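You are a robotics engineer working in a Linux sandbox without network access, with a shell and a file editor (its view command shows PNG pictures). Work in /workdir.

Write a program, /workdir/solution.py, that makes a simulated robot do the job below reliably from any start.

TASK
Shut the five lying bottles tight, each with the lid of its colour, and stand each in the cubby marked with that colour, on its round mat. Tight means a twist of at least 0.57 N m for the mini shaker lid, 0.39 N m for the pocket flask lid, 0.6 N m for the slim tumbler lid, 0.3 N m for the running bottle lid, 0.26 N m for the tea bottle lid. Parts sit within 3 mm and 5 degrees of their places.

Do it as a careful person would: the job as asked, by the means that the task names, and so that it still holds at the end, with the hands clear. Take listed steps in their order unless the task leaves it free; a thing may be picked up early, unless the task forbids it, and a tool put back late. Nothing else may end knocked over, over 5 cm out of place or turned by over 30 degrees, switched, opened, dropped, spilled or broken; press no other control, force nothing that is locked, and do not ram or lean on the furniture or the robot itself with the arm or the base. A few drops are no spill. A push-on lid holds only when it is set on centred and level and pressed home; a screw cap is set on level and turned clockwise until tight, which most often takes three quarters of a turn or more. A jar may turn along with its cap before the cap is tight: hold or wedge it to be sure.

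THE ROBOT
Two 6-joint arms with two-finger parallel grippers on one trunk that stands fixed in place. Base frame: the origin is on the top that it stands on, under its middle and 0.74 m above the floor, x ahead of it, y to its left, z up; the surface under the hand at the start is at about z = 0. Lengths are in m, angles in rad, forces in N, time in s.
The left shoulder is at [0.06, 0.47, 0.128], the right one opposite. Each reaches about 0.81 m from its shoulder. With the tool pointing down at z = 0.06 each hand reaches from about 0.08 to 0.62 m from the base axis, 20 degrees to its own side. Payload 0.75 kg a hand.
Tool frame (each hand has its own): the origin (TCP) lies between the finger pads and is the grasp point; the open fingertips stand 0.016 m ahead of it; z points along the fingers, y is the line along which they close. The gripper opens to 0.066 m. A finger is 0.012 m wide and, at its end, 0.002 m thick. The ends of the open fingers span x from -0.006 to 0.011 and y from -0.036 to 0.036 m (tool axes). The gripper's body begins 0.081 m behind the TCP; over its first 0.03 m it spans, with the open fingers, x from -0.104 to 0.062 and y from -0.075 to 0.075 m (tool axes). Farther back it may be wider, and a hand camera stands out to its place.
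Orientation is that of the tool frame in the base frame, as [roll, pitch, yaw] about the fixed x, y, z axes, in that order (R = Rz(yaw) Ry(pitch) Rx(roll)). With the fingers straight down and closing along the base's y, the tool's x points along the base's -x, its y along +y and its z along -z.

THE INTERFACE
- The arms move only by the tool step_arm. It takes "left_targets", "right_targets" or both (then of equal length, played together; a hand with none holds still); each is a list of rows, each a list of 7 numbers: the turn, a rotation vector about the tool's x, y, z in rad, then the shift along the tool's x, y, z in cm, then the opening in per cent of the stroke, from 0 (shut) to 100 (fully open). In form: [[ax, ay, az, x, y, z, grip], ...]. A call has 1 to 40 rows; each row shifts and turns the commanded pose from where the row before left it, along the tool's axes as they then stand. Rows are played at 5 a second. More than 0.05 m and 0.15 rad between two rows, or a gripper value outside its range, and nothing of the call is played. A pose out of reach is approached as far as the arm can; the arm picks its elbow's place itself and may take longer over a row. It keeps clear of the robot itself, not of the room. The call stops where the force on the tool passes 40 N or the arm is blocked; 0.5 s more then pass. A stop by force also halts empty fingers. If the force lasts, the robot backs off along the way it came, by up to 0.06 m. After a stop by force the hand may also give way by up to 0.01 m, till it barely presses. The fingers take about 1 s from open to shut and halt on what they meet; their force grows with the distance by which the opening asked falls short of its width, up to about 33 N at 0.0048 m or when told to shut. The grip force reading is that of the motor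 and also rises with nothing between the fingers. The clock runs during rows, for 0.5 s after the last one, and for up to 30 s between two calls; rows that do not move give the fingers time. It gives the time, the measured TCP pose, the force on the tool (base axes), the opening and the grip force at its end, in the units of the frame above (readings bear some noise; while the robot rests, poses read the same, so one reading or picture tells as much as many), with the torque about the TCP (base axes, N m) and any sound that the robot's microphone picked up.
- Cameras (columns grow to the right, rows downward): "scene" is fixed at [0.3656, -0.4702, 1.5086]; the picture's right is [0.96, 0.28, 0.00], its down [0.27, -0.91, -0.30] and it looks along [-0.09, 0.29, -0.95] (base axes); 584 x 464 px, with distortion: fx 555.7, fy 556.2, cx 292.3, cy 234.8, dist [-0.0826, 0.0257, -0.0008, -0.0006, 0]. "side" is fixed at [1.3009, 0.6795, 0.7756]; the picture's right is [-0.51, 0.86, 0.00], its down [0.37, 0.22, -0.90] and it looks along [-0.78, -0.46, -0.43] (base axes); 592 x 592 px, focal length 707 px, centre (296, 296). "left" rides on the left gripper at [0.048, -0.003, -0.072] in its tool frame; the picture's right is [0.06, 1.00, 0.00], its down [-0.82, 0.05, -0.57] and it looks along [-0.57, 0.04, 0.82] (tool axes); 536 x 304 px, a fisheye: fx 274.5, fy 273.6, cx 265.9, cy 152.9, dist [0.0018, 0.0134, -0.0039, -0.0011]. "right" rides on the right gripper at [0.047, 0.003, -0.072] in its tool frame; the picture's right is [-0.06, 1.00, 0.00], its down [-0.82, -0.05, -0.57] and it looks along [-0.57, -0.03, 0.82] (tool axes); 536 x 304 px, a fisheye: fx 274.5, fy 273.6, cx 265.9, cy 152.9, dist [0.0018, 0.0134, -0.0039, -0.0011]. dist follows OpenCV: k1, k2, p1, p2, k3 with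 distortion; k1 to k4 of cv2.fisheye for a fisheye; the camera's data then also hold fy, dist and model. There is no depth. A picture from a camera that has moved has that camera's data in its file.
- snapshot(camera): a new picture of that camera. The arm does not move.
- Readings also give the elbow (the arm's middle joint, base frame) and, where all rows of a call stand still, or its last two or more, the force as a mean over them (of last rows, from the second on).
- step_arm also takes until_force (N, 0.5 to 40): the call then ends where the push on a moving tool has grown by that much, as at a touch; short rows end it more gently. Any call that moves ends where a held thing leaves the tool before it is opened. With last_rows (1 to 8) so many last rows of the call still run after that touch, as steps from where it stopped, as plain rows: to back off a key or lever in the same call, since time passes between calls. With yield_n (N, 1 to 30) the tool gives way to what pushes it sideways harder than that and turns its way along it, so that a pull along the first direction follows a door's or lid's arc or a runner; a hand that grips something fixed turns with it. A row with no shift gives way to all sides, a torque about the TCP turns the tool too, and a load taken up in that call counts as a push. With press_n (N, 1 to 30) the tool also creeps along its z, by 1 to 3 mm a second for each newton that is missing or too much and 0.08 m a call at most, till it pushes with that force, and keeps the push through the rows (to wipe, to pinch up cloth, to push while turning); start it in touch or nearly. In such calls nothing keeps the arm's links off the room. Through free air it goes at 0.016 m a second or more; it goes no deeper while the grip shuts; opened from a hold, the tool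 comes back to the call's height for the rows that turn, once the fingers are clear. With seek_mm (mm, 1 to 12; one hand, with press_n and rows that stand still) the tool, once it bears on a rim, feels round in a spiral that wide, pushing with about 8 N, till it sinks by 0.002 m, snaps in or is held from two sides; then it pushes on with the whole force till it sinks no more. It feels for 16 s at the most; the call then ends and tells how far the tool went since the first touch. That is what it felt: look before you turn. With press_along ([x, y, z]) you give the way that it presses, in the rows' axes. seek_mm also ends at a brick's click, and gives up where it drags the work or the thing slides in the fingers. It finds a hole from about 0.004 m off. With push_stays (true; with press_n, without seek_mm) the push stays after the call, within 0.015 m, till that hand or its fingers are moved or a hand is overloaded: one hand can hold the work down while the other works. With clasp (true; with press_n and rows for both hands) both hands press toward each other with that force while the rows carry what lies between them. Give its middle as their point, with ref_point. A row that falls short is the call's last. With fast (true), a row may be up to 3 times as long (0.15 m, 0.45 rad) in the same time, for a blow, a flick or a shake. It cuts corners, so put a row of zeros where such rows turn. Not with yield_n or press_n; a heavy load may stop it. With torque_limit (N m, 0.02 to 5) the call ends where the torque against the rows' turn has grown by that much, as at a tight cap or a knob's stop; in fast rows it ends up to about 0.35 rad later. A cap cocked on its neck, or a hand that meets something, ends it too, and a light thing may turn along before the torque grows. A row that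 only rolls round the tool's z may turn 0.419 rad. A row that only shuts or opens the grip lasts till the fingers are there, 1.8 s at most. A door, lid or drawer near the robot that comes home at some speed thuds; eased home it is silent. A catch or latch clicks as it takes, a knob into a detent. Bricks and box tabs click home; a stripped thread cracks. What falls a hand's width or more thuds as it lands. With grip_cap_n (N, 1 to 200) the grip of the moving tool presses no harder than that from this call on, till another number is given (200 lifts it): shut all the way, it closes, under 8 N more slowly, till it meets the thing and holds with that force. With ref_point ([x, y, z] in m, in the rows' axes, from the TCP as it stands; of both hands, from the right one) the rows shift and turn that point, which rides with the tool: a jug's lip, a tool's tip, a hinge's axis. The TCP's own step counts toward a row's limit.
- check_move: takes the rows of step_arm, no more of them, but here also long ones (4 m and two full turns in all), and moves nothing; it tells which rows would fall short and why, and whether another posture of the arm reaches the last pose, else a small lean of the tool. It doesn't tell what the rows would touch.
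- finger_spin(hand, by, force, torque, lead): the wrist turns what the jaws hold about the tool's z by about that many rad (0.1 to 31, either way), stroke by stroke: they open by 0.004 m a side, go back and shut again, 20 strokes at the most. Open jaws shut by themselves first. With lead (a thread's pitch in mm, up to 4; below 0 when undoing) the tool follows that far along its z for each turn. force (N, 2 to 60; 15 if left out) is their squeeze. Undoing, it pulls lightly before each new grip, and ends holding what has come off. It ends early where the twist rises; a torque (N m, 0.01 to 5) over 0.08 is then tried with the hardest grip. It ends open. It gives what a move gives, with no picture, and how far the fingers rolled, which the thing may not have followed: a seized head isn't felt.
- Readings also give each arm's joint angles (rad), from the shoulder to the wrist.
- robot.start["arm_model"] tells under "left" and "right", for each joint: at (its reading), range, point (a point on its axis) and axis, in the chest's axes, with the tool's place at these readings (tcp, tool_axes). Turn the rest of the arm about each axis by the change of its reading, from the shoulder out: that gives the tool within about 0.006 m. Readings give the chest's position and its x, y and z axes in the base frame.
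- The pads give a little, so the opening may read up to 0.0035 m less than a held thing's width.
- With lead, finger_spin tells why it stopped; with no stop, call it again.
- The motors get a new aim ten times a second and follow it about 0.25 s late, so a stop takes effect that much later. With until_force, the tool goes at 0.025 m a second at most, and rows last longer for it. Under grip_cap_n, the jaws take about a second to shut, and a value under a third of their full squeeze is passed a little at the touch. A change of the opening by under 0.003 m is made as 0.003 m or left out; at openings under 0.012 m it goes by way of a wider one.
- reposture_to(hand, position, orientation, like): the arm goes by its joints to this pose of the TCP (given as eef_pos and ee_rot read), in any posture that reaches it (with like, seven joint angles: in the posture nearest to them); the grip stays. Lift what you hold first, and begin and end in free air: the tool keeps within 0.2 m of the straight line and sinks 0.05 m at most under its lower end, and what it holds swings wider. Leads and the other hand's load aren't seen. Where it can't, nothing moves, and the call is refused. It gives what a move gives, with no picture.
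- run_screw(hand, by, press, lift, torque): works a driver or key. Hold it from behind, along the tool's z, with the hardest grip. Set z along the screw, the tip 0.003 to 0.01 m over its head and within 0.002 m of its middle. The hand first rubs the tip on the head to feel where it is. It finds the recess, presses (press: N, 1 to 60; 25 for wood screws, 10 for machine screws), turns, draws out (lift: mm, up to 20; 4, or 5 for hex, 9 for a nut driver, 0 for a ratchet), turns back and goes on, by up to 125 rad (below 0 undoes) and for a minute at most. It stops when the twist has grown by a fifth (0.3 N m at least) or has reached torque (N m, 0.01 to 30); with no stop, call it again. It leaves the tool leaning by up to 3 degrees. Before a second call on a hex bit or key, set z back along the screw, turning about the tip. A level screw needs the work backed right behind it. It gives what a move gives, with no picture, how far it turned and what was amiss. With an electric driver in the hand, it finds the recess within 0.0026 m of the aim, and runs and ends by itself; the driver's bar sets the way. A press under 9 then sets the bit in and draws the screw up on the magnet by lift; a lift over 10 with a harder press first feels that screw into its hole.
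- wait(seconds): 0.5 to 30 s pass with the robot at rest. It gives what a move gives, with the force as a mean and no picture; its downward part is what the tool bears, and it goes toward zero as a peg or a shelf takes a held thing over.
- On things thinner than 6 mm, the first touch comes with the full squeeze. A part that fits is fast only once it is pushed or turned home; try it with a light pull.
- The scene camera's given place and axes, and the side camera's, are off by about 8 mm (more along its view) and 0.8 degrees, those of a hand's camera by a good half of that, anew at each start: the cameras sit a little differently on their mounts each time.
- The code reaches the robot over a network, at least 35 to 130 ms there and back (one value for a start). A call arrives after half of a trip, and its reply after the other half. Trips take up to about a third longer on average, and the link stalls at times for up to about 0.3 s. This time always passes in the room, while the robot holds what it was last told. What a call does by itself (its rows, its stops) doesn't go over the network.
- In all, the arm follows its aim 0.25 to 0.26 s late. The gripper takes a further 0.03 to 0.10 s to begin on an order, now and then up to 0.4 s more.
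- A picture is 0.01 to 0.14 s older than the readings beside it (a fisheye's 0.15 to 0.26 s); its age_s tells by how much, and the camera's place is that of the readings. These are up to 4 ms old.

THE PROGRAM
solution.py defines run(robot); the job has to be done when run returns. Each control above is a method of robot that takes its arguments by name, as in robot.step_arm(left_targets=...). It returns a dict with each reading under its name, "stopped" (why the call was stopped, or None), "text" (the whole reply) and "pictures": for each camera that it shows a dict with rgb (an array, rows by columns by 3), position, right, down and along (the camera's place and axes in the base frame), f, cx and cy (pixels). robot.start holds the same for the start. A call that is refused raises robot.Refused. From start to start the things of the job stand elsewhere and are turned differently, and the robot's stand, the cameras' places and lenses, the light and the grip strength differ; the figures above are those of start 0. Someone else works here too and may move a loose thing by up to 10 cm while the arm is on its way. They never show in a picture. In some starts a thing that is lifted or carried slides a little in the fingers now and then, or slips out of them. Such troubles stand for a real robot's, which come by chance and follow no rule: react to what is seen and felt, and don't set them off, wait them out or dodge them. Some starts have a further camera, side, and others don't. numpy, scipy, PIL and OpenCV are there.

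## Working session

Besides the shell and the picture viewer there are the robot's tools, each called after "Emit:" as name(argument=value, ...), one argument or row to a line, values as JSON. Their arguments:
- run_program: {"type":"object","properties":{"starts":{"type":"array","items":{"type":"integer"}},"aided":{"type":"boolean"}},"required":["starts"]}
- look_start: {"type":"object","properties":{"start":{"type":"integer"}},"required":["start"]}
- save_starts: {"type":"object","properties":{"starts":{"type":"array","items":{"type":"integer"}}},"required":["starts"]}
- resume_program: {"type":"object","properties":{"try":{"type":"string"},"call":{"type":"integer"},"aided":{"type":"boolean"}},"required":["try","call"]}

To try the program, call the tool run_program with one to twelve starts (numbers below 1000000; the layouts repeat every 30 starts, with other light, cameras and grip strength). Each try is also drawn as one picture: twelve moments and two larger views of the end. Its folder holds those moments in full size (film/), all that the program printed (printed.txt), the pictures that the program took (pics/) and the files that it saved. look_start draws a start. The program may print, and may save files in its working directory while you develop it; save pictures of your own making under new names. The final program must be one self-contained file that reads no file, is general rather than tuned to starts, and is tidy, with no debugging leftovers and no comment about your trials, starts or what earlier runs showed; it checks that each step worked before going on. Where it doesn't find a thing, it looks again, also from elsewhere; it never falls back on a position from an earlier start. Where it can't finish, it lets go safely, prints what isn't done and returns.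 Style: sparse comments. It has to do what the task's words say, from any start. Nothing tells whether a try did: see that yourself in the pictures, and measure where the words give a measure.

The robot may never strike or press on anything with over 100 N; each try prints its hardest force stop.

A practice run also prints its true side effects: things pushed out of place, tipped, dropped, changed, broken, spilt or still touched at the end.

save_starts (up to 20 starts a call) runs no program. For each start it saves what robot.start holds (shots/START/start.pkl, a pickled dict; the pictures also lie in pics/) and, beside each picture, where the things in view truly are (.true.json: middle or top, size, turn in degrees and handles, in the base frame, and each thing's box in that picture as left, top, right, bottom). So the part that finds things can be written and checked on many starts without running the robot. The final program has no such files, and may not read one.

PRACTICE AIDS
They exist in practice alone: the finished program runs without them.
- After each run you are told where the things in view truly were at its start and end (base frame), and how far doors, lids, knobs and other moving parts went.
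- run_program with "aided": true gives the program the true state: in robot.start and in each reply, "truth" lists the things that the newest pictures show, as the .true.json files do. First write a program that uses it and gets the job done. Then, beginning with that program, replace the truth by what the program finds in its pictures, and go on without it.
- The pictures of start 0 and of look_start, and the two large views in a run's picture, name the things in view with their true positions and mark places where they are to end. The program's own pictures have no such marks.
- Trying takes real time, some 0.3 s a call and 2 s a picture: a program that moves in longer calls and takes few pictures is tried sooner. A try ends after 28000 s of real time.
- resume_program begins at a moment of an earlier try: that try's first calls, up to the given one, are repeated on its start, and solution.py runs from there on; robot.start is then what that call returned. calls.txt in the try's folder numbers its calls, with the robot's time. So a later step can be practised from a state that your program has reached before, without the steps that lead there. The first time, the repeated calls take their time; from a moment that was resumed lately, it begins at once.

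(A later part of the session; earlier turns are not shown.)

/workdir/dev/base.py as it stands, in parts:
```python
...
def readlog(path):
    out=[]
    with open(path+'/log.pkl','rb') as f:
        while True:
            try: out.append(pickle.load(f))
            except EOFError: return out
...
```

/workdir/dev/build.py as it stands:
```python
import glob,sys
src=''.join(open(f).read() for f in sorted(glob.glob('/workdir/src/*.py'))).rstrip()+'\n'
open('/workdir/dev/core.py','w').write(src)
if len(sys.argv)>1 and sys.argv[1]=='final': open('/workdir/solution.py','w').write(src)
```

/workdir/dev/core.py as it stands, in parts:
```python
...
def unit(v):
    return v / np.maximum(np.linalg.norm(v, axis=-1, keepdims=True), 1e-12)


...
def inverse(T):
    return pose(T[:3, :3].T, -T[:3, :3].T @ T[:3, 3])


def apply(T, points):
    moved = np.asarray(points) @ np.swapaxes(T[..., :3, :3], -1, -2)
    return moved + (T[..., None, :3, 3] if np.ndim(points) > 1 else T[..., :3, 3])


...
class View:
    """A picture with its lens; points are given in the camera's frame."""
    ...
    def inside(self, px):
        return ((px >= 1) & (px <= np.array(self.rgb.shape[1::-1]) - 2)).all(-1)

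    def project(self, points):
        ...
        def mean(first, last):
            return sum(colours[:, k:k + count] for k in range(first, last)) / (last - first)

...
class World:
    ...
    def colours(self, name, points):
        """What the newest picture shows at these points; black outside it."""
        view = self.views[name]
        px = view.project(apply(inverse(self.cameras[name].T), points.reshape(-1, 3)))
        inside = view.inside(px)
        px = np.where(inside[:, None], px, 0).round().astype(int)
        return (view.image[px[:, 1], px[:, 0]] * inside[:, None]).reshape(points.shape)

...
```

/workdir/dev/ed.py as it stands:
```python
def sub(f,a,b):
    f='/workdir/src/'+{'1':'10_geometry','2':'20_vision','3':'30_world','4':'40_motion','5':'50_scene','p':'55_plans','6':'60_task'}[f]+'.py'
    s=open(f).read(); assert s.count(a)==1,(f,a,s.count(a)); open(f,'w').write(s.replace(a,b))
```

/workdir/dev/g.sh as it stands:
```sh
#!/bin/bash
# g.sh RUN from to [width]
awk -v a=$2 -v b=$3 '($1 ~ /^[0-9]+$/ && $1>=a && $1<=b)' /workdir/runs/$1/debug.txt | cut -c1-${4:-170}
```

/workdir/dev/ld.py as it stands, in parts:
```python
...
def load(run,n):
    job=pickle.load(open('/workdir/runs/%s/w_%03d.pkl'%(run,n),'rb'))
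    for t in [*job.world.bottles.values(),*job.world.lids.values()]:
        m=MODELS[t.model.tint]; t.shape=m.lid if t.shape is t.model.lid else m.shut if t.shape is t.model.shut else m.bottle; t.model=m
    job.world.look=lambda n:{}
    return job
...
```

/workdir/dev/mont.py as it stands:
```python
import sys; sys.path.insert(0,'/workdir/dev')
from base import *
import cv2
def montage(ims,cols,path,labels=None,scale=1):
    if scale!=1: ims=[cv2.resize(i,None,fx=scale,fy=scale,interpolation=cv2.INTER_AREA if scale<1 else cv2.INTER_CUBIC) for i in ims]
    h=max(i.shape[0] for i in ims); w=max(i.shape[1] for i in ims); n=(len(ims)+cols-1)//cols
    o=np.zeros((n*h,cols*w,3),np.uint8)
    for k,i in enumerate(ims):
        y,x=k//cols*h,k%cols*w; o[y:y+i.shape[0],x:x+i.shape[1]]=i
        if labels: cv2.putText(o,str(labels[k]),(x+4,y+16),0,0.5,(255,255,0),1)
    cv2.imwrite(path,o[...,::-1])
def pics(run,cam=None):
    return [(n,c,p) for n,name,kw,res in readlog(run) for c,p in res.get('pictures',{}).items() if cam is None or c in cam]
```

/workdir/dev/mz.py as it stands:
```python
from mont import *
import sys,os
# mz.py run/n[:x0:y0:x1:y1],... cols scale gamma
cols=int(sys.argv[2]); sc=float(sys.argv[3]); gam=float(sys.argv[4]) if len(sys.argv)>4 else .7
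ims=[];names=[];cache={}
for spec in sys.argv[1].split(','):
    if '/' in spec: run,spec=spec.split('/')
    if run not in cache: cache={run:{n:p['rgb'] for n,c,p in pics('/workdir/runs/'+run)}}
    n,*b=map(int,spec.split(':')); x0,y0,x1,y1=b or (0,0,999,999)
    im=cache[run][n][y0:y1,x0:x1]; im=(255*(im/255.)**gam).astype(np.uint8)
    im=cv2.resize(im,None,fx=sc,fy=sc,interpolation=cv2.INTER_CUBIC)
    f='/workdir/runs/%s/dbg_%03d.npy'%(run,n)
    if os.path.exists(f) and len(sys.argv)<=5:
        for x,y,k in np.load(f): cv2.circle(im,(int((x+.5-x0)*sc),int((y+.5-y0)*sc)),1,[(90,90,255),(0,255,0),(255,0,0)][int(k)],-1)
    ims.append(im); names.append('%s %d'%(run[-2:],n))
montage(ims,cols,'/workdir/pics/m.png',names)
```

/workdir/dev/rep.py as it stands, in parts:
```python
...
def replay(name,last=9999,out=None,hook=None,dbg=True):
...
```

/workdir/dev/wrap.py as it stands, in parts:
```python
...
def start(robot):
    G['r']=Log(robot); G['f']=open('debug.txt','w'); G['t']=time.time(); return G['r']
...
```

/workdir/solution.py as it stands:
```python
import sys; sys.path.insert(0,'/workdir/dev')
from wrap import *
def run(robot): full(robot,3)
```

```bash
cd /workdir/dev; sh g.sh 030_start40045 0 20 200 | grep -v glide;  sh g.sh 030_start40045 170 230 200 | grep -v glide
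```

```text
0 > survey
3 look scene d1.9 pi:48/2 bl:51/0 cr:36/0 gr:54/0 or:36/4 piL:23/2 blL:50/1 crL:25/0 grL:27/0 orL:59/0 
5 look left d2.3 rack:26/0 bl:64/0 gr:49/0 piL:16/0 crL:14/0 
7 look left d1.8 bl:35/0 cr:19/0 gr:57/0 piL:17/0 blL:45/1 crL:21/0 grL:22/0 orL:50/2 
9 look left d3.4 rack:177/0 pi:40/9 bl:30/0 cr:26/0 or:27/1 crL:28/0 orL:39/0 
12 look right d4.6 rack:11/0 pi:85/1 cr:2/17 or:77/0 piL:19/4 blL:21/0 MISS cr
14 look right d5.9 pi:32/10 bl:19/2 or:39/0 piL:13/0 blL:44/1 crL:0/11 grL:14/0 orL:51/0 MISS cr
16 look right d3.8 rack:159/0 bl:28/2 gr:13/0 or:36/0 blL:56/0 MISS cr
17 > next_step
18 look scene d1.5 pi:48/2 bl:51/0 gr:54/0 or:36/3 piL:23/2 blL:50/1 crL:24/0 grL:27/0 orL:59/0 cr:34/0 
18 STEP shut pi r 54.1 
18 > pick left piL
20 look left d1.0 rack:53/0 cr:6/2 piL:72/0 blL:46/0 grL:44/0 
171 look left d0.2 rack:48/0 piS*:33/0 
172 > lower left
173   off piS held [ 1.8 -0.7]
173 > release left
176 look left d0.3 rack:45/0 piS:71/0 
176   off piS  [ 0.7 -0.1]
176   off piS  [ 0.7 -0.1]
178 look left d0.3 rack:78/0 piS:68/0 crL:15/0 
179   off piS  [ 1.  -0.1]
179 > next_step
180 look scene d0.2 bl:37/0 cr:35/0 gr:38/0 or:37/2 blL:49/2 grL:27/0 
180 STEP shut cr r 342.3 
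180 > pick left crL
182 look left d1.0 bl:8/0 crL:60/0 
184 look left d0.2 crL:67/0 
187 look left d0.2 crL:49/2 
187 > close_on left crL
192 look left d0.4 crL*:71/1 
193 > pick right cr
195 look right d1.0 cr:20/56 or:37/0 blL:60/0 MISS cr
196 look right d0.3 or:35/0 blL:61/0 MISS cr
197 look scene d1.0 bl:37/0 gr:53/0 or:15/4 blL:51/0 grL:27/0 cr:25/0 
199 look right d0.2 cr:18/57 or:34/0 blL:60/0 MISS cr
200 look right d0.2 or:27/0 blL:60/0 MISS cr
201 look scene d0.9 bl:37/0 gr:54/0 or:14/5 blL:51/0 grL:27/0 cr:24/0 
203 look right d0.2 cr:20/56 or:35/0 blL:62/0 MISS cr
204 look right d0.1 or:35/0 blL:61/0 MISS cr
205 look scene d0.8 bl:37/0 gr:54/0 or:14/4 blL:51/0 grL:27/0 cr:23/0 
207 look right d0.2 cr:20/56 or:37/0 blL:59/0 MISS cr
208 look right d0.1 or:39/0 blL:59/0 MISS cr
208 Setback: the right hand cannot take the slim tumbler
208 Traceback (most recent call last):
208 > let_go
208 > free_hand left
209 > free_hand right
210 > put_aside left
210 > stand left
212 look left d0.0 crL*:64/2 MISS cr
212 > lower left
216 > release left
219 look left d1.0 crL:66/4 MISS cr
220 > survey
221 look scene d0.2 bl:51/0 gr:53/0 or:38/3 blL:50/1 grL:27/0 orL:60/0 cr:35/0 
223 look left d0.3 rack:9/0 bl:23/0 gr:49/1 crL:23/0 
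225 look left d0.5 bl:72/0 cr:7/0 gr:51/0 blL:51/0 crL:14/0 grL:29/0 orL:54/2 
227 look left d0.3 rack:163/0 bl:56/0 cr:37/0 gr:19/0 or:25/3 blL:44/1 orL:47/8 
230 look right d0.9 cr:5/17 or:34/0 blL:29/0 MISS cr
```

```bash
cd /workdir/dev; cat v1.py; OMP_NUM_THREADS=1 python3 mz.py 030_start40045/12,14,195,199 2 1.2 1
```

```text
from rep import *
import sys
from mont import montage
ims=[];names=[]
def draw(v,x,tag):
    im=(255*(v.rgb/255.)**.7).astype(np.uint8); im=cv2.resize(im,None,fx=1.4,fy=1.4,interpolation=cv2.INTER_CUBIC)
    for (a,b),s,m in zip(x.pixels,x.sure,x.miss): cv2.circle(im,(int((a+.5)*1.4),int((b+.5)*1.4)),2,(90,90,255) if s<.3 else (0,255,0) if abs(m)<2.4*x.noise else (255,0,0),-1)
    ims.append(im); names.append(tag)
for spec in sys.argv[1].split(','):
    run,n,tint=spec.split(':'); n=int(n); f='/tmp/v1_%s_%d.pkl'%(run,n)
    import os
    if not os.path.exists(f):
        def hook(k,name,w,truth):
            if k==n:
                r=w.robot; w.robot=None; pickle.dump((w,name,truth),open(f,'wb')); w.robot=r
        replay(run,n,None,hook,False)
    w,name,truth=pickle.load(open(f,'rb'))
    for t in [*w.bottles.values(),*w.lids.values()]:
        m=MODELS[t.model.tint]; t.shape=m.lid if t.shape is t.model.lid else m.shut if t.shape is t.model.shut else m.bottle; t.model=m
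    b=w.bottles[tint]; T0=b.T; saved=w.belief.copy()
    x=fit(w.views[name],w.cameras[name],[b],w.scenery)[b]
    print(spec,'fit',x.count,'%.0f/%.0f'%(x.support,x.against),'noise %.2f'%x.noise,'moved',(b.T-T0)[:3,3]*1000,'doubtful',x.doubtful); print(' miss',np.percentile(x.miss[x.sure>.3],[10,25,50,75,90]) if (x.sure>.3).any() else '', (x.sure>.3).sum())
    draw(w.views[name],x,spec+' fit'); w.belief.restore(saved)
    x=w.study(name)[b]; tr=truth.get(b.name)
    print(' study',x.count,'%.0f/%.0f'%(x.support,x.against),'moved',(b.T-T0)[:3,3]*1000,'turned %.1f'%(angle_between(b.T[:3,2],T0[:3,2])/DEG),'err',tr and (centre(b)-tr['centre'])*1000,b.found)
    draw(w.views[name],x,'study')
montage(ims,2,'/workdir/pics/m.png',names)
```

View /workdir/pics/m.png

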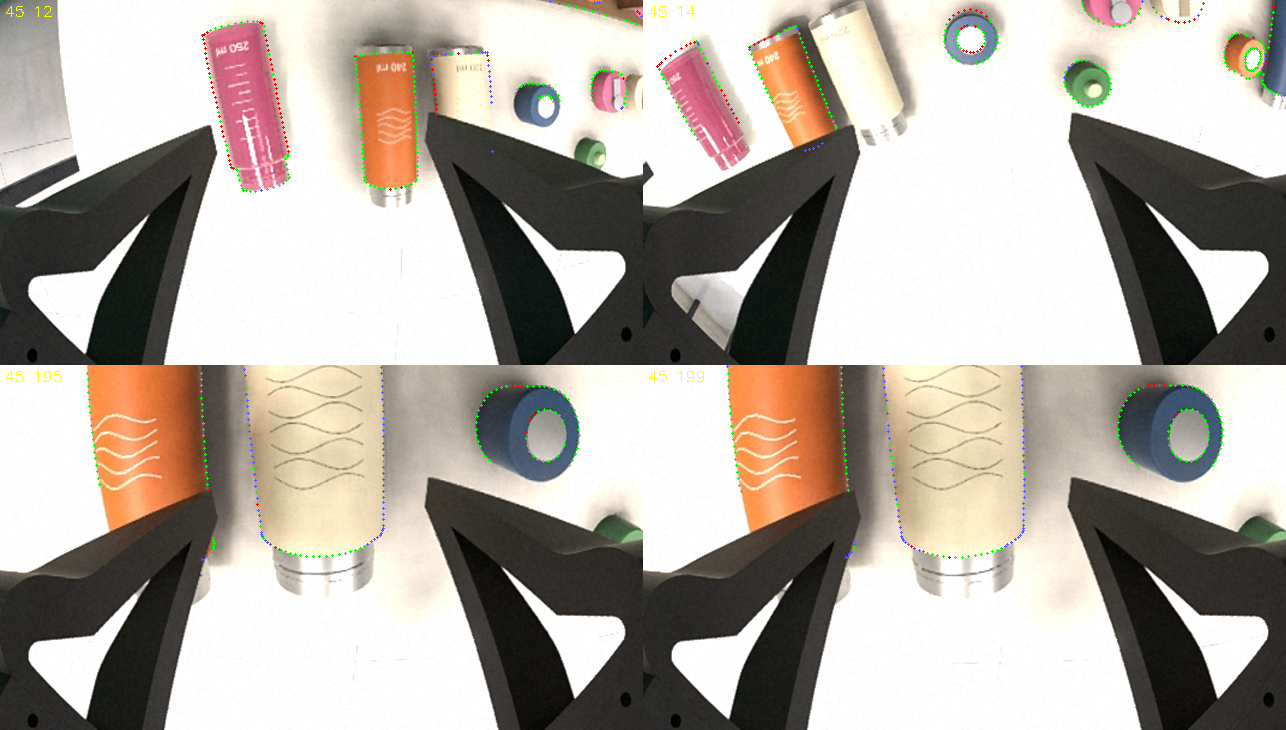

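```bash
cd /workdir/dev; cat base.py | sed -n 1,60p; ls ../shots | wc -l; ls ../shots | head -80 | tr '\n' ' '; cat rep.py
```

```text
import numpy as np, pickle, time, os
from scipy.spatial.transform import Rotation as Rot
np.set_printoptions(precision=4, suppress=True, linewidth=200)
SIDE={'left':1,'right':-1}
LO=np.array([-3.054,-1.815,0.035,-3.054,-1.832,-3.054]); HI=np.array([3.054,1.221,3.106,3.054,2.199,3.054])
def rx(a): c,s=np.cos(a),np.sin(a); return np.array([[1,0,0],[0,c,-s],[0,s,c]])
def ry(a): c,s=np.cos(a),np.sin(a); return np.array([[c,0,s],[0,1,0],[-s,0,c]])
def rz(a): c,s=np.cos(a),np.sin(a); return np.array([[c,-s,0],[s,c,0],[0,0,1]])
def pose(R,p): T=np.eye(4); T[:3,:3]=R; T[:3,3]=p; return T
def inv(T): return pose(T[:3,:3].T,-T[:3,:3].T@T[:3,3])
def logR(R): return Rot.from_matrix(R).as_rotvec()
def expR(v): return Rot.from_rotvec(v).as_matrix()
def frames(h,q):
    s=-SIDE[h]; sh=np.array([0.06,0.47*SIDE[h],0.128])
    R1=rz(s*q[0]); R2=R1@ry(q[1]); el=sh+R2@[0.05955,0,0.3]; R3=R2@ry(q[2]); R4=R3@rz(s*q[3]); w=el+R3[:,2]*0.3
    R5=R4@ry(q[4]); R6=R5@rz(s*q[5])
    return [pose(R1,sh),pose(R2,sh),pose(R3,el),pose(R4,el),pose(R5,w),pose(R6,w+R6[:,2]*0.1997)]
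def fk(h,q): return frames(h,q)[-1]
def ik(h,T):
    s=-SIDE[h]; w=T[:3,3]-T[:3,2]*0.1997-[0.06,0.47*SIDE[h],0.128]
    a=np.arctan2(w[1],w[0]); r=np.hypot(w[0],w[1]); d=np.hypot(r,w[2]); L=np.hypot(.3,.05955); o=np.arctan2(.05955,.3)
    if d>L+.3-1e-4: return []
    b=np.arctan2(r,w[2])-np.arccos((L*L+d*d-.09)/(2*L*d)); q2=b-o; q3=np.arccos((d*d-L*L-.09)/(2*L*.3))+o
    M=(rz(a)@ry(q2+q3)).T@T[:3,:3]; out=[]
    for sg in (1,-1):
        q5=sg*np.arccos(np.clip(M[2,2],-1,1)); q4=np.arctan2(sg*M[1,2],sg*M[0,2]); q6=np.arctan2(sg*M[2,1],-sg*M[2,0])
        q=np.array([s*a,q2,q3,s*q4,q5,s*q6])
        if (q>LO).all() and (q<HI).all(): out.append(q)
    return out
def tool(p,yaw=0,pitch=90,roll=0):
    """pointing toward yaw, pitched down by pitch; roll 0: camera underneath / behind"""
    return pose(rz(np.radians(yaw))@ry(np.radians(90+pitch))@rz(np.radians(roll)),p)
class Log:
    def __init__(s,robot):
        s.r=robot; s.start=robot.start; s.Refused=robot.Refused; s.f=open('log.pkl','wb'); s.n=0; s.last=robot.start; s.put('start',{},robot.start)
    def put(s,name,kw,res):
        pickle.dump((s.n,name,kw,res),s.f); s.f.flush()
    def __getattr__(s,name):
        def f(**kw):
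            res=getattr(s.r,name)(**kw); s.n+=1; s.put(name,kw,res)
            if 'clock' in res: s.last=res
            return res
        return f
def readlog(path):
    out=[]
    with open(path+'/log.pkl','rb') as f:
        while True:
            try: out.append(pickle.load(f))
            except EOFError: return out
def meas(r,h): return pose(Rot.from_euler('xyz',r[h+'_ee_rot']).as_matrix(),r[h+'_eef_pos'])
def joints(r,h): return np.delete(np.array(r[h+'_joint angles']),2)
def rows(A,B,g,step=0.03,turn=0.12):
    d=B[:3,3]-A[:3,3]; w=logR(A[:3,:3].T@B[:3,:3]); n=int(max(1,np.ceil(np.linalg.norm(d)/step),np.ceil(np.linalg.norm(w)/turn)))
    return [list(w/n)+list((A[:3,:3]@expR(w*i/n)).T@d/n*100)+[g] for i in range(n)]
def err(A,B): return np.r_[(B[:3,3]-A[:3,3])*1000,np.degrees(logR(B[:3,:3]@A[:3,:3].T))]
class Arm:
    def __init__(s,robot,h): s.r=robot; s.h=h; s.cmd=meas(robot.start,h); s.g=100
    @property
    def T(s): return meas(s.r.last,s.h)
    @property
40
0 1 10 11 12 13 14 15 16 17 18 19 2 20 21 22 23 24 25 26 27 28 29 3 30 31 32 33 34 35 36 37 38 39 4 5 6 7 8 9 """open-loop replay of a run's events with the present vision code"""
import core,pickle,sys,collections,time
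from core import *
from base import readlog
np.set_printoptions(precision=1,suppress=True,linewidth=200)
LIDH={'pink':.029,'blue':.0325,'cream':.027,'green':.0347,'orange':.0285}
def short(t): return t.shape.tint[:2]+('L' if t.shape is t.model.lid else 'S' if t.shape is t.model.shut else '') if hasattr(t,'model') else 'rack'
def centre(t): return apply(t.T,Z*(LIDH[t.model.tint] if t.shape is t.model.lid else t.model.bottle.height)/2)
def events(run):
    out=[]
    with open(run+'/events.pkl','rb') as f:
        while True:
            try: out.append(pickle.load(f))
            except EOFError: return out
def replay(name,last=9999,out=None,hook=None,dbg=True):
    run='/workdir/runs/'+name; L={n:res for n,k,kw,res in readlog(run)}
    class R: start=L[0]; Refused=KeyError
    job=Job(R()); w=job.world; Arm.grip=lambda s,width:None; truth={t['name']:t for t in L[0].get('truth',[])}; rec=[]; lids=dict(w.lids)
    for e in events(run):
        if e[0]=='flags':
            for k,(shut,shelved) in e[1].items():
                b=w.bottles[k]; b.shelved=shelved
                if shut and b.shape is not b.model.shut:
                    b.shape=b.model.shut; l=w.lids[k]; l.found=False
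                    for a in w.arms.values():
                        if a.load is l: a.load=None
            continue
        kind,n=e[:2]
        if n>last: break
        if kind=='call':
            class Rb:
                def go(s): return L[n]
            w.robot=Rb(); w.arms[e[2]].call('go',e[3])
        elif kind=='snap':
            w.views[e[2]]=View(L[n]['pictures'][e[2]],w.views[e[2]].white); truth={t['name']:t for t in L[n].get('truth',[])}
        elif kind=='find_rack': w.find_rack(e[2])
        elif kind=='attach':
            t=(lids if e[3][1] else w.bottles)[e[3][0]]; t.found=True; job.attach(w.arms[e[2]],t,e[4],e[5])
        elif kind=='release':
            if w.arms[e[2]].load: job.release(w.arms[e[2]],sigma=.003 if name<'019' else e[3])
        elif kind=='centre': w.centre(w.arms[e[2]].tool if e[2] in SIDE else lids[e[2][0]],w.bottles[e[3][0]],*e[4:])
        elif kind=='unsettle': (lids if e[2][1] else w.bottles)[e[2][0]].unsettle(e[3])
        elif kind=='study':
            if hook: hook(n,e[2],w,truth)
            S=w.study(e[2]); p=w.rack.T[:2,3]; gauge=np.r_[p-[min((.1635,.2135),key=lambda v:abs(v-p[0])),min((0,.05),key=lambda v:abs(v-p[1]))],0]; o=[]
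            for t,x in S.items():
                if x.support+x.against<8: continue
                tr=truth.get(getattr(t,'name',0)); s=''
                if tr and t.found:
                    d=(apply(inverse(w.rack.T),centre(t))+np.r_[p,0]-gauge-tr['centre'])*1000; tilt=angle_between(t.T[:3,2],Z)/DEG-tr['tilt']
                    s='(%.0f,%.0f,%.0f'%tuple(d)+('|%.0f)'%tilt if abs(tilt)>1.2 else ')'); rec.append((name,n,e[2],short(t),bool(t.parent),x.support,x.against,x.count,*d,tilt,tr['centre'][0]-(p-gauge[:2])[0]<.02 and abs(tr['centre'][1])<.36,tr['tilt'],t.shelved))
                o.append('%s%s:%d/%d%s'%(short(t),'*'*bool(t.parent),x.support,x.against,s))
            if out: print(n,'look',e[2],*o,*['MISS '+short(t) for t in w.wanted if not t.found],file=out,flush=True)
            if S and dbg: np.save(run+'/dbg_%03d.npy'%n,np.vstack([np.c_[x.pixels,np.where(x.sure<.3,0,1+(np.abs(x.miss)>2.4*x.noise))] for x in S.values()]))
    return job,rec
def summary(rec):
    G=collections.defaultdict(list)
    for r in rec:
        if r[2] in SIDE and r[7]>40 and not r[14] and not (r[0]=='018_start4' and r[3]=='blS'): G[(r[3],'hand' if r[4] else 'cubby' if r[12] else 'lying' if r[13]>45 else 'table')].append(r[5:12])
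    for k in sorted(G,key=lambda k:(k[1],k[0])):
        a=np.array(G[k],float); r=np.hypot(a[:,3],a[:,4])
        print('%-4s%-6s n%3d sup %.2f ag %.2f worst ag/sup %.2f  xy med %.1f p90 %.1f max %.1f  z %.1f+-%.1f tilt rms %.1f max %.1f'%(*k,len(a),(a[:,0]/a[:,2]).mean(),(a[:,1]/a[:,2]).mean(),(a[:,1]/(a[:,0]+5)).max(),np.median(r),np.percentile(r,90),r.max(),np.median(a[:,5]),a[:,5].std(),np.sqrt((a[:,6]**2).mean()),np.abs(a[:,6]).max()))
def one(name): return replay(name,out=open('/workdir/runs/%s/rep.txt'%name,'w'))[1]
if __name__=='__main__':
    from multiprocessing import Pool
    t0=time.time(); rec=sum(Pool(2).map(one,sys.argv[1].split(','),1),[]); pickle.dump(rec,open('/tmp/rec.pkl','wb')); summary(rec); print('t',time.time()-t0)
```

```bash
cd /workdir/dev; cat > wb.py <<'E'
import core,pickle,glob,sys,os
from core import *
np.set_printoptions(precision=2,suppress=True,linewidth=200)
def starts():
    seen={}
    for f in glob.glob('/workdir/shots/*/start.pkl'): seen[int(f.split('/')[-2])]=f
    for f in sorted(glob.glob('/workdir/runs/0[23]*/log.pkl')): seen.setdefault(int(f.split('/')[-2].split('start')[1]),f)
    for s,f in sorted(seen.items()):
        d=pickle.load(open(f,'rb')); yield s,(d[3] if isinstance(d,tuple) else d)
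def table(v):
    spots=np.mgrid[0.28:0.46:0.01,-0.5:0.5:0.01,0:1].reshape(3,-1).T
    px=v.project(apply(inverse(v.stated),spots)); px=px[v.inside(px)].round().astype(int); return v.rgb[px[:,1],px[:,0]].astype(float)
if __name__=='__main__':
  for s,d in starts():
    o=[]
    for n in ('scene','left','right'):
        v=View(d['pictures'][n]); c=table(v); c=c[c.min(1)>.6*np.percentile(c.min(1),80)]
        t='%s %3d %3d %3d sat%3d'%(n[0],*v.white,100*(c.max(1)>=253).mean())
        if n!='scene':
            low=v.rgb[200:].reshape(-1,3).astype(float); f=low[(low.max(1)<.45*v.white.min())]; f=f[f.mean(1)>np.percentile(f.mean(1),40)].mean(0)
            k=np.log(f/v.white); t+=' fing %3.0f d %+.3f %+.3f'%(f.mean(),k[0]-k[1],(k[0]+k[1])/2-k[2])
        o.append(t)
    print('%5d'%s,' | '.join(o))
E
OMP_NUM_THREADS=1 python3 wb.py
```

```text
    0 s 132 134 130 sat  0 | l 172 174 175 sat  0 fing  28 d -0.073 -0.093 | r 180 186 182 sat  0 fing  25 d -0.125 -0.099
    1 s 146 156 160 sat  0 | l 190 196 197 sat  1 fing  29 d -0.076 -0.098 | r 182 187 188 sat  0 fing  25 d -0.107 -0.108
    2 s 158 163 164 sat  0 | l 189 195 196 sat  0 fing  30 d -0.080 -0.100 | r 190 191 191 sat  0 fing  27 d -0.075 -0.094
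    3 s 158 164 162 sat  0 | l 171 186 190 sat  0 fing  27 d -0.107 -0.120 | r 199 203 202 sat  0 fing  33 d -0.066 -0.083
    4 s 170 169 164 sat  0 | l 184 183 181 sat  0 fing  25 d -0.089 -0.097 | r 193 187 178 sat  0 fing  28 d -0.075 -0.072
    5 s 130 132 125 sat  0 | l 160 161 154 sat  0 fing  26 d -0.057 -0.062 | r 147 155 152 sat  0 fing  22 d -0.108 -0.101
    6 s 178 178 168 sat  0 | l 185 188 179 sat  1 fing  25 d -0.077 -0.064 | r 194 185 173 sat  0 fing  29 d -0.046 -0.059
    7 s 156 161 156 sat  0 | l 195 197 190 sat  1 fing  29 d -0.091 -0.089 | r 186 190 181 sat  0 fing  33 d -0.073 -0.082
    8 s 166 169 170 sat  0 | l 193 198 200 sat  0 fing  29 d -0.081 -0.115 | r 227 226 223 sat 14 fing  38 d -0.075 -0.087
    9 s 148 148 144 sat  0 | l 184 189 190 sat  0 fing  29 d -0.080 -0.100 | r 182 186 189 sat  0 fing  31 d -0.092 -0.106
   10 s 163 166 173 sat  0 | l 171 176 185 sat  0 fing  23 d -0.101 -0.144 | r 188 187 191 sat  0 fing  27 d -0.078 -0.119
   11 s 176 182 181 sat  0 | l 172 185 190 sat  0 fing  27 d -0.114 -0.126 | r 173 180 179 sat  0 fing  26 d -0.108 -0.113
   12 s 173 180 179 sat  0 | l 209 217 216 sat  0 fing  34 d -0.071 -0.084 | r 183 188 184 sat  0 fing  31 d -0.066 -0.075
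   13 s 151 150 148 sat  0 | l 202 215 217 sat  0 fing  33 d -0.092 -0.109 | r 191 196 197 sat  0 fing  28 d -0.110 -0.101
   14 s 194 203 209 sat  0 | l 193 209 216 sat  0 fing  32 d -0.122 -0.194 | r 208 221 224 sat  0 fing  35 d -0.162 -0.181
   15 s 182 182 174 sat  0 | l 190 187 179 sat  0 fing  25 d -0.077 -0.082 | r 202 208 207 sat  0 fing  32 d -0.117 -0.100
   16 s 142 138 133 sat  0 | l 186 179 170 sat  0 fing  29 d -0.048 -0.058 | r 210 200 190 sat  0 fing  32 d -0.046 -0.056
   17 s 142 152 158 sat  0 | l 162 172 178 sat  0 fing  27 d -0.101 -0.118 | r 170 180 187 sat  0 fing  27 d -0.099 -0.117
   18 s 185 189 195 sat  0 | l 193 200 207 sat  1 fing  30 d -0.069 -0.122 | r 162 168 175 sat  0 fing  27 d -0.111 -0.140
   19 s 156 161 167 sat  0 | l 191 199 212 sat  1 fing  32 d -0.070 -0.109 | r 178 183 189 sat  0 fing  31 d -0.078 -0.100
   20 s 216 213 205 sat  0 | l 227 231 226 sat  1 fing  36 d -0.048 -0.061 | r 217 235 237 sat 14 fing  37 d -0.091 -0.085
   21 s 179 177 172 sat  0 | l 174 189 196 sat  0 fing  24 d -0.127 -0.139 | r 200 206 203 sat  0 fing  29 d -0.102 -0.116
   22 s 152 151 151 sat  0 | l 176 172 170 sat  0 fing  25 d -0.046 -0.087 | r 171 173 174 sat  0 fing  26 d -0.084 -0.104
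   23 s 176 158 146 sat  0 | l 169 168 164 sat  0 fing  23 d -0.073 -0.095 | r 168 163 157 sat  0 fing  25 d -0.066 -0.092
   24 s 162 169 170 sat  0 | l 176 185 188 sat  0 fing  28 d -0.099 -0.113 | r 197 204 199 sat  1 fing  31 d -0.091 -0.089
   25 s 179 188 190 sat  0 | l 171 172 171 sat  0 fing  26 d -0.075 -0.091 | r 163 165 164 sat  0 fing  25 d -0.091 -0.098
   26 s 179 190 199 sat  0 | l 201 202 205 sat  0 fing  28 d -0.087 -0.105 | r 228 232 238 sat 26 fing  37 d -0.078 -0.096
   27 s 139 146 153 sat  0 | l 164 169 178 sat  0 fing  27 d -0.089 -0.117 | r 166 172 179 sat  0 fing  28 d -0.072 -0.103
   28 s 160 165 160 sat  0 | l 193 204 203 sat  0 fing  29 d -0.094 -0.096 | r 160 168 168 sat  0 fing  24 d -0.125 -0.098
   29 s 175 170 167 sat  0 | l 205 204 202 sat  0 fing  32 d -0.065 -0.104 | r 181 185 185 sat  0 fing  28 d -0.113 -0.125
   30 s 137 143 149 sat  0 | l 176 180 185 sat  0 fing  29 d -0.086 -0.107 | r 198 194 192 sat  0 fing  26 d -0.121 -0.091
   31 s 162 171 175 sat  0 | l 174 174 169 sat  0 fing  26 d -0.060 -0.075 | r 206 220 224 sat  3 fing  32 d -0.101 -0.108
   32 s 165 163 157 sat  0 | l 183 184 178 sat  0 fing  26 d -0.073 -0.109 | r 184 181 172 sat  0 fing  30 d -0.066 -0.071
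   33 s 146 144 137 sat  0 | l 188 188 176 sat  0 fing  28 d -0.057 -0.062 | r 177 175 161 sat  0 fing  22 d -0.082 -0.053
   34 s 149 138 128 sat  0 | l 169 170 169 sat  0 fing  23 d -0.093 -0.113 | r 188 185 180 sat  0 fing  30 d -0.080 -0.087
   35 s 136 141 138 sat  0 | l 152 160 161 sat  0 fing  22 d -0.113 -0.114 | r 152 159 160 sat  0 fing  22 d -0.117 -0.118
   36 s 171 166 165 sat  0 | l 213 229 239 sat 24 fing  30 d -0.118 -0.146 | r 183 183 185 sat  0 fing  24 d -0.099 -0.120
   37 s 153 156 155 sat  0 | l 193 193 191 sat  0 fing  32 d -0.063 -0.092 | r 176 180 181 sat  0 fing  26 d -0.092 -0.111
   38 s 152 164 179 sat  0 | l 219 229 243 sat 11 fing  40 d -0.089 -0.165 | r 209 213 222 sat  0 fing  37 d -0.086 -0.155
   39 s 166 172 174 sat  0 | l 160 173 183 sat  0 fing  23 d -0.110 -0.137 | r 163 161 156 sat  0 fing  28 d -0.062 -0.065
 1015 s 200 195 189 sat  1 | l 175 181 184 sat  0 fing  28 d -0.074 -0.104 | r 214 216 217 sat  0 fing  39 d -0.067 -0.083
 1017 s 155 155 154 sat  0 | l 178 178 177 sat  0 fing  28 d -0.070 -0.088 | r 168 172 175 sat  0 fing  26 d -0.101 -0.110
 1019 s 206 202 191 sat  0 | l 224 217 205 sat  0 fing  31 d -0.061 -0.055 | r 229 224 214 sat 10 fing  34 d -0.081 -0.070
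 2021 s 139 142 148 sat  0 | l 153 154 163 sat  0 fing  23 d -0.091 -0.113 | r 170 173 183 sat  0 fing  26 d -0.097 -0.106
 3015 s 150 162 167 sat  0 | l 237 249 253 sat 55 fing  39 d -0.082 -0.145 | r 210 219 220 sat  7 fing  34 d -0.125 -0.142
 4014 s 196 196 192 sat  0 | l 205 206 206 sat  0 fing  30 d -0.077 -0.097 | r 219 210 205 sat  5 fing  35 d -0.068 -0.079
 5023 s 155 162 167 sat  0 | l 197 204 207 sat  0 fing  31 d -0.093 -0.113 | r 178 182 183 sat  0 fing  29 d -0.093 -0.101
 6017 s 141 140 142 sat  0 | l 180 177 179 sat  0 fing  28 d -0.063 -0.082 | r 186 203 214 sat  0 fing  27 d -0.174 -0.143
 7010 s 161 168 168 sat  0 | l 187 188 185 sat  0 fing  30 d -0.063 -0.089 | r 208 219 224 sat  0 fing  33 d -0.084 -0.109
 8006 s 147 147 152 sat  0 | l 204 216 227 sat  3 fing  39 d -0.067 -0.102 | r 183 189 197 sat  0 fing  26 d -0.091 -0.119
 9028 s 197 196 203 sat  0 | l 210 215 221 sat  0 fing  36 d -0.083 -0.096 | r 164 171 180 sat  0 fing  26 d -0.109 -0.118
10022 s 182 180 176 sat  0 | l 214 217 213 sat  0 fing  33 d -0.075 -0.097 | r 187 183 178 sat  0 fing  28 d -0.071 -0.077
11005 s 151 148 143 sat  0 | l 157 159 156 sat  0 fing  23 d -0.069 -0.092 | r 175 179 179 sat  0 fing  28 d -0.120 -0.101
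12027 s 166 165 157 sat  0 | l 197 202 195 sat  0 fing  30 d -0.074 -0.070 | r 178 183 180 sat  0 fing  26 d -0.089 -0.084
13019 s 151 154 154 sat  0 | l 171 172 172 sat  0 fing  24 d -0.075 -0.085 | r 192 193 193 sat  0 fing  25 d -0.121 -0.104
14023 s 175 180 180 sat  0 | l 218 218 212 sat  0 fing  32 d -0.079 -0.091 | r 232 232 225 sat  4 fing  35 d -0.067 -0.081
15020 s 174 173 171 sat  0 | l 219 221 223 sat  1 fing  35 d -0.052 -0.077 | r 203 209 211 sat  0 fing  28 d -0.101 -0.115
16022 s 173 176 174 sat  0 | l 197 207 207 sat  0 fing  32 d -0.077 -0.103 | r 183 191 194 sat  0 fing  30 d -0.091 -0.099
17013 s 172 173 176 sat  0 | l 159 171 180 sat  0 fing  25 d -0.115 -0.145 | r 194 198 201 sat  0 fing  31 d -0.081 -0.103
18005 s 184 201 212 sat  2 | l 252 253 253 sat 55 fing  43 d -0.067 -0.107 | r 227 234 239 sat 13 fing  39 d -0.094 -0.129
19009 s 147 163 171 sat  0 | l 172 168 164 sat  0 fing  20 d -0.071 -0.094 | r 193 199 198 sat  0 fing  26 d -0.109 -0.108
20001 s 174 175 175 sat  0 | l 167 168 169 sat  0 fing  24 d -0.063 -0.095 | r 184 190 191 sat  0 fing  27 d -0.104 -0.103
21010 s 155 159 153 sat  0 | l 173 178 174 sat  0 fing  29 d -0.082 -0.083 | r 210 213 203 sat  1 fing  34 d -0.066 -0.062
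22016 s 151 155 162 sat  0 | l 193 196 195 sat  0 fing  32 d -0.058 -0.082 | r 180 185 185 sat  0 fing  23 d -0.136 -0.111
30000 s 179 176 176 sat  0 | l 203 202 199 sat  0 fing  33 d -0.067 -0.101 | r 207 207 211 sat  0 fing  35 d -0.102 -0.131
31021 s 160 169 172 sat  0 | l 161 172 175 sat  0 fing  24 d -0.106 -0.121 | r 188 189 192 sat  0 fing  30 d -0.074 -0.096
32012 s 150 154 155 sat  0 | l 165 170 175 sat  0 fing  24 d -0.092 -0.132 | r 206 204 205 sat  1 fing  31 d -0.073 -0.099
33003 s 149 152 157 sat  0 | l 202 215 231 sat 10 fing  40 d -0.086 -0.152 | r 180 181 191 sat  0 fing  29 d -0.104 -0.150
34024 s 145 148 152 sat  0 | l 170 175 182 sat  0 fing  21 d -0.132 -0.141 | r 195 176 170 sat  0 fing  26 d -0.026 -0.044
35015 s 135 138 137 sat  0 | l 183 194 194 sat  0 fing  30 d -0.091 -0.102 | r 151 157 157 sat  0 fing  22 d -0.109 -0.117
36006 s 144 149 153 sat  0 | l 156 156 154 sat  0 fing  25 d -0.063 -0.079 | r 196 189 186 sat  0 fing  31 d -0.054 -0.062
37027 s 208 209 198 sat  0 | l 213 234 240 sat 21 fing  39 d -0.105 -0.124 | r 204 198 181 sat  0 fing  32 d -0.117 -0.076
38018 s 178 189 202 sat  0 | l 188 199 209 sat  0 fing  29 d -0.107 -0.156 | r 209 216 225 sat  7 fing  34 d -0.095 -0.131
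39009 s 142 140 140 sat  0 | l 165 162 170 sat  0 fing  23 d -0.056 -0.110 | r 186 187 193 sat  0 fing  28 d -0.070 -0.101
40045 s 177 169 155 sat  0 | l 194 189 178 sat  0 fing  28 d -0.054 -0.056 | r 255 254 252 sat 77 fing  49 d +0.013 +0.053
41039 s 160 161 163 sat  0 | l 181 181 183 sat  0 fing  25 d -0.066 -0.084 | r 166 174 180 sat  0 fing  23 d -0.138 -0.141
```

```bash
cd /workdir/dev; cat > wb2.py <<'E'
from wb import *
def grey(v,gain=1):
    rgb=np.minimum(255,v.rgb*gain)
    spots=np.mgrid[0.28:0.5:0.004,-0.6:0.6:0.004,0:1].reshape(3,-1).T
    px=v.project(apply(inverse(v.stated),spots)); px=px[v.inside(px)].round().astype(int); c=rgb[px[:,1],px[:,0]].astype(float)
    least=c.min(1); c=c[least>.6*np.percentile(least,80)]
    ok=c[c.max(1)<248]
    cast=np.median(ok/ok.mean(1,keepdims=True),0) if len(ok)>30 else np.ones(3)
    return cast*(np.median(c,0)/cast).max(),len(ok)
R=[]
for s,d in starts():
    for n in ('scene','side','left','right'):
        if n not in d['pictures']: continue
        v=View(d['pictures'][n]); c=lambda w:np.array([np.log(w[0]/w[1]),np.log(w[0]*w[1])/2-np.log(w[2])])
        w,k=grey(v); w2,k2=grey(v,290/v.white.mean())
        if v.white.max()>240: print(s,n,v.white,w,k)
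        else: R.append([n[0] in 'lr',*(c(w)-c(v.white)),w.mean()/v.white.mean(),*(c(w2)-c(v.white)),w2.mean(),k2])
R=np.array(R,float)
np.set_printoptions(precision=3)
for h in (0,1):
    a=R[R[:,0]==h,1:]; print(a.mean(0),'\n',a.std(0),'\n',a.min(0),'\n',a.max(0))
E
OMP_NUM_THREADS=1 python3 wb2.py
```

```text
20 side [242. 238. 229.] [251.87 248.41 240.  ] 4553
38 left [219. 229. 243.] [221.   232.7  246.51] 4458
1019 side [254. 254. 245.] [259.38 259.26 250.  ] 2549
3015 left [237. 249. 253.] [235.68 249.   255.35] 1891
9028 side [226. 241. 251.] [231.   246.62 259.59] 2859
15020 side [244.  253.  250.5] [242.   253.28 253.28] 3858
18005 left [252. 253. 253.] [254.   255.5  256.97] 1733
40045 right [255. 254. 252.] [289.54 272.79 253.  ] 1068
[  -0.006   -0.009    1.031   -0.006   -0.007  263.18  1551.392] 
 [  0.003   0.004   0.012   0.006   0.007   5.306 241.969] 
 [  -0.017   -0.019    1.001   -0.022   -0.022  255.453 1001.   ] 
 [   0.003    0.002    1.066    0.025    0.036  279.757 2082.   ]
[  -0.005   -0.005    1.022   -0.005   -0.004  262.872 1037.676] 
 [  0.003   0.004   0.014   0.006   0.005   5.165 274.37 ] 
 [ -0.017  -0.015   0.965  -0.022  -0.019 255.7   502.   ] 
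 [   0.005    0.004    1.055    0.012    0.01   276.243 1764.   ]
```

```bash
cd /workdir/dev; python3 - <<'E'
from ed import sub
sub('2','''        self.image = (self.rgb / self.white).astype(np.float32)

    def table_grey(self):
        spots = np.mgrid[0.28:0.46:0.01, -0.5:0.5:0.01, 0:1].reshape(3, -1).T''','''        self.image = np.minimum(self.rgb / self.white, 255 / self.white.max()).astype(np.float32)

    def table_grey(self):
        """The colour of the table; where that is overexposed, its shaded parts tell the cast."""
        spots = np.mgrid[0.28:0.46:0.004, -0.5:0.5:0.004, 0:1].reshape(3, -1).T''')
sub('2','''        least = colours.min(1)
        return np.median(colours[least > 0.6 * np.percentile(least, 80)], 0)''','''        colours = colours[colours.min(1) > 0.6 * np.percentile(colours.min(1), 80)]
        cast = np.median(unit(colours[colours.max(1) <= max(248, np.percentile(colours.max(1), 3))]), 0)
        return cast * (np.median(colours, 0) / cast).max()''')
E
python3 build.py; cat > r1.py <<'E'
from rep import *
for spec in sys.argv[1].split(','):
    run,n=spec.split(':'); replay(run,int(n),sys.stdout)
E
OMP_NUM_THREADS=1 python3 r1.py 030_start40045:240 | grep right | cut -c1-150 | awk 'NR<=5 || /cr:/'
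```

```text
12 look right rack:11/0 pi:58/2 cr:15/10 or:75/0 piL:19/3 blL:21/0
14 look right pi:31/11 bl:17/3 cr:29/39 or:19/1 piL:13/0 blL:45/1 crL:3/8 grL:28/0 orL:50/0
16 look right rack:165/12 bl:25/2 cr:65/0 gr:30/2 or:22/0 blL:56/0
31 look right pi:83/5 or:32/0
33 look right pi:79/9 or:19/0
195 look right cr:79/8 or:23/0 blL:59/0
196 look right cr:81/1 or:22/0 blL:58/0
199 look right cr:79/9 or:18/0 blL:60/0
200 look right cr:80/2 or:18/0 blL:58/0
203 look right cr:77/9 or:19/0 blL:59/0
204 look right cr:75/11 or:18/1 blL:60/0
207 look right cr:77/6 or:26/0 blL:58/0
208 look right cr:78/3 or:26/0 blL:56/0
230 look right cr:12/14 or:34/0 blL:29/0
232 look right cr:45/14 or:46/0 blL:51/2 grL:22/0 orL:23/2
234 look right rack:160/9 bl:32/2 cr:51/3 gr:24/1 or:43/0 crL:14/9 orL:27/0
```

```bash
cd /workdir/dev; OMP_NUM_THREADS=1 python3 mz.py 030_start40045/12,14,195,232 2 1.2 1; python3 - <<'E'
from base import readlog
L={n:r for n,k,kw,r in readlog('/workdir/runs/030_start40045')}
a=L[195]['pictures']['right']['rgb']; print(a[60,70:185:8]); print(a[100,195:335:8]); a=L[14]['pictures']['right']['rgb']; print(a[60,150:215:4])
E
```

```text
[[255 255 255]
 [236 154  99]
 [254 145  69]
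 [251 152  89]
 [255 251 213]
 [239 163 119]
 [255 202 161]
 [226 117  57]
 [222 117  62]
 [213 110  55]
 [185  92  44]
 [139  69  33]
 [110  66  44]
 [ 73  68  61]
 [ 81  75  69]]
[[145 136 125]
 [186 173 160]
 [190 177 161]
 [181 160 126]
 [200 178 143]
 [219 201 164]
 [210 191 156]
 [244 228 191]
 [236 219 183]
 [233 216 182]
 [240 221 187]
 [248 227 191]
 [243 221 188]
 [235 217 182]
 [235 214 182]
 [229 211 177]
 [175 168 153]
 [190 177 164]]
[[ 79  72  70]
 [149 135 111]
 [252 252 216]
 [255 255 246]
 [255 253 252]
 [255 253 254]
 [252 251 245]
 [255 255 250]
 [255 255 242]
 [255 255 231]
 [255 255 229]
 [255 253 213]
 [252 231 193]
 [231 211 177]
 [204 193 166]
 [137 129 119]
 [159 150 139]]
```

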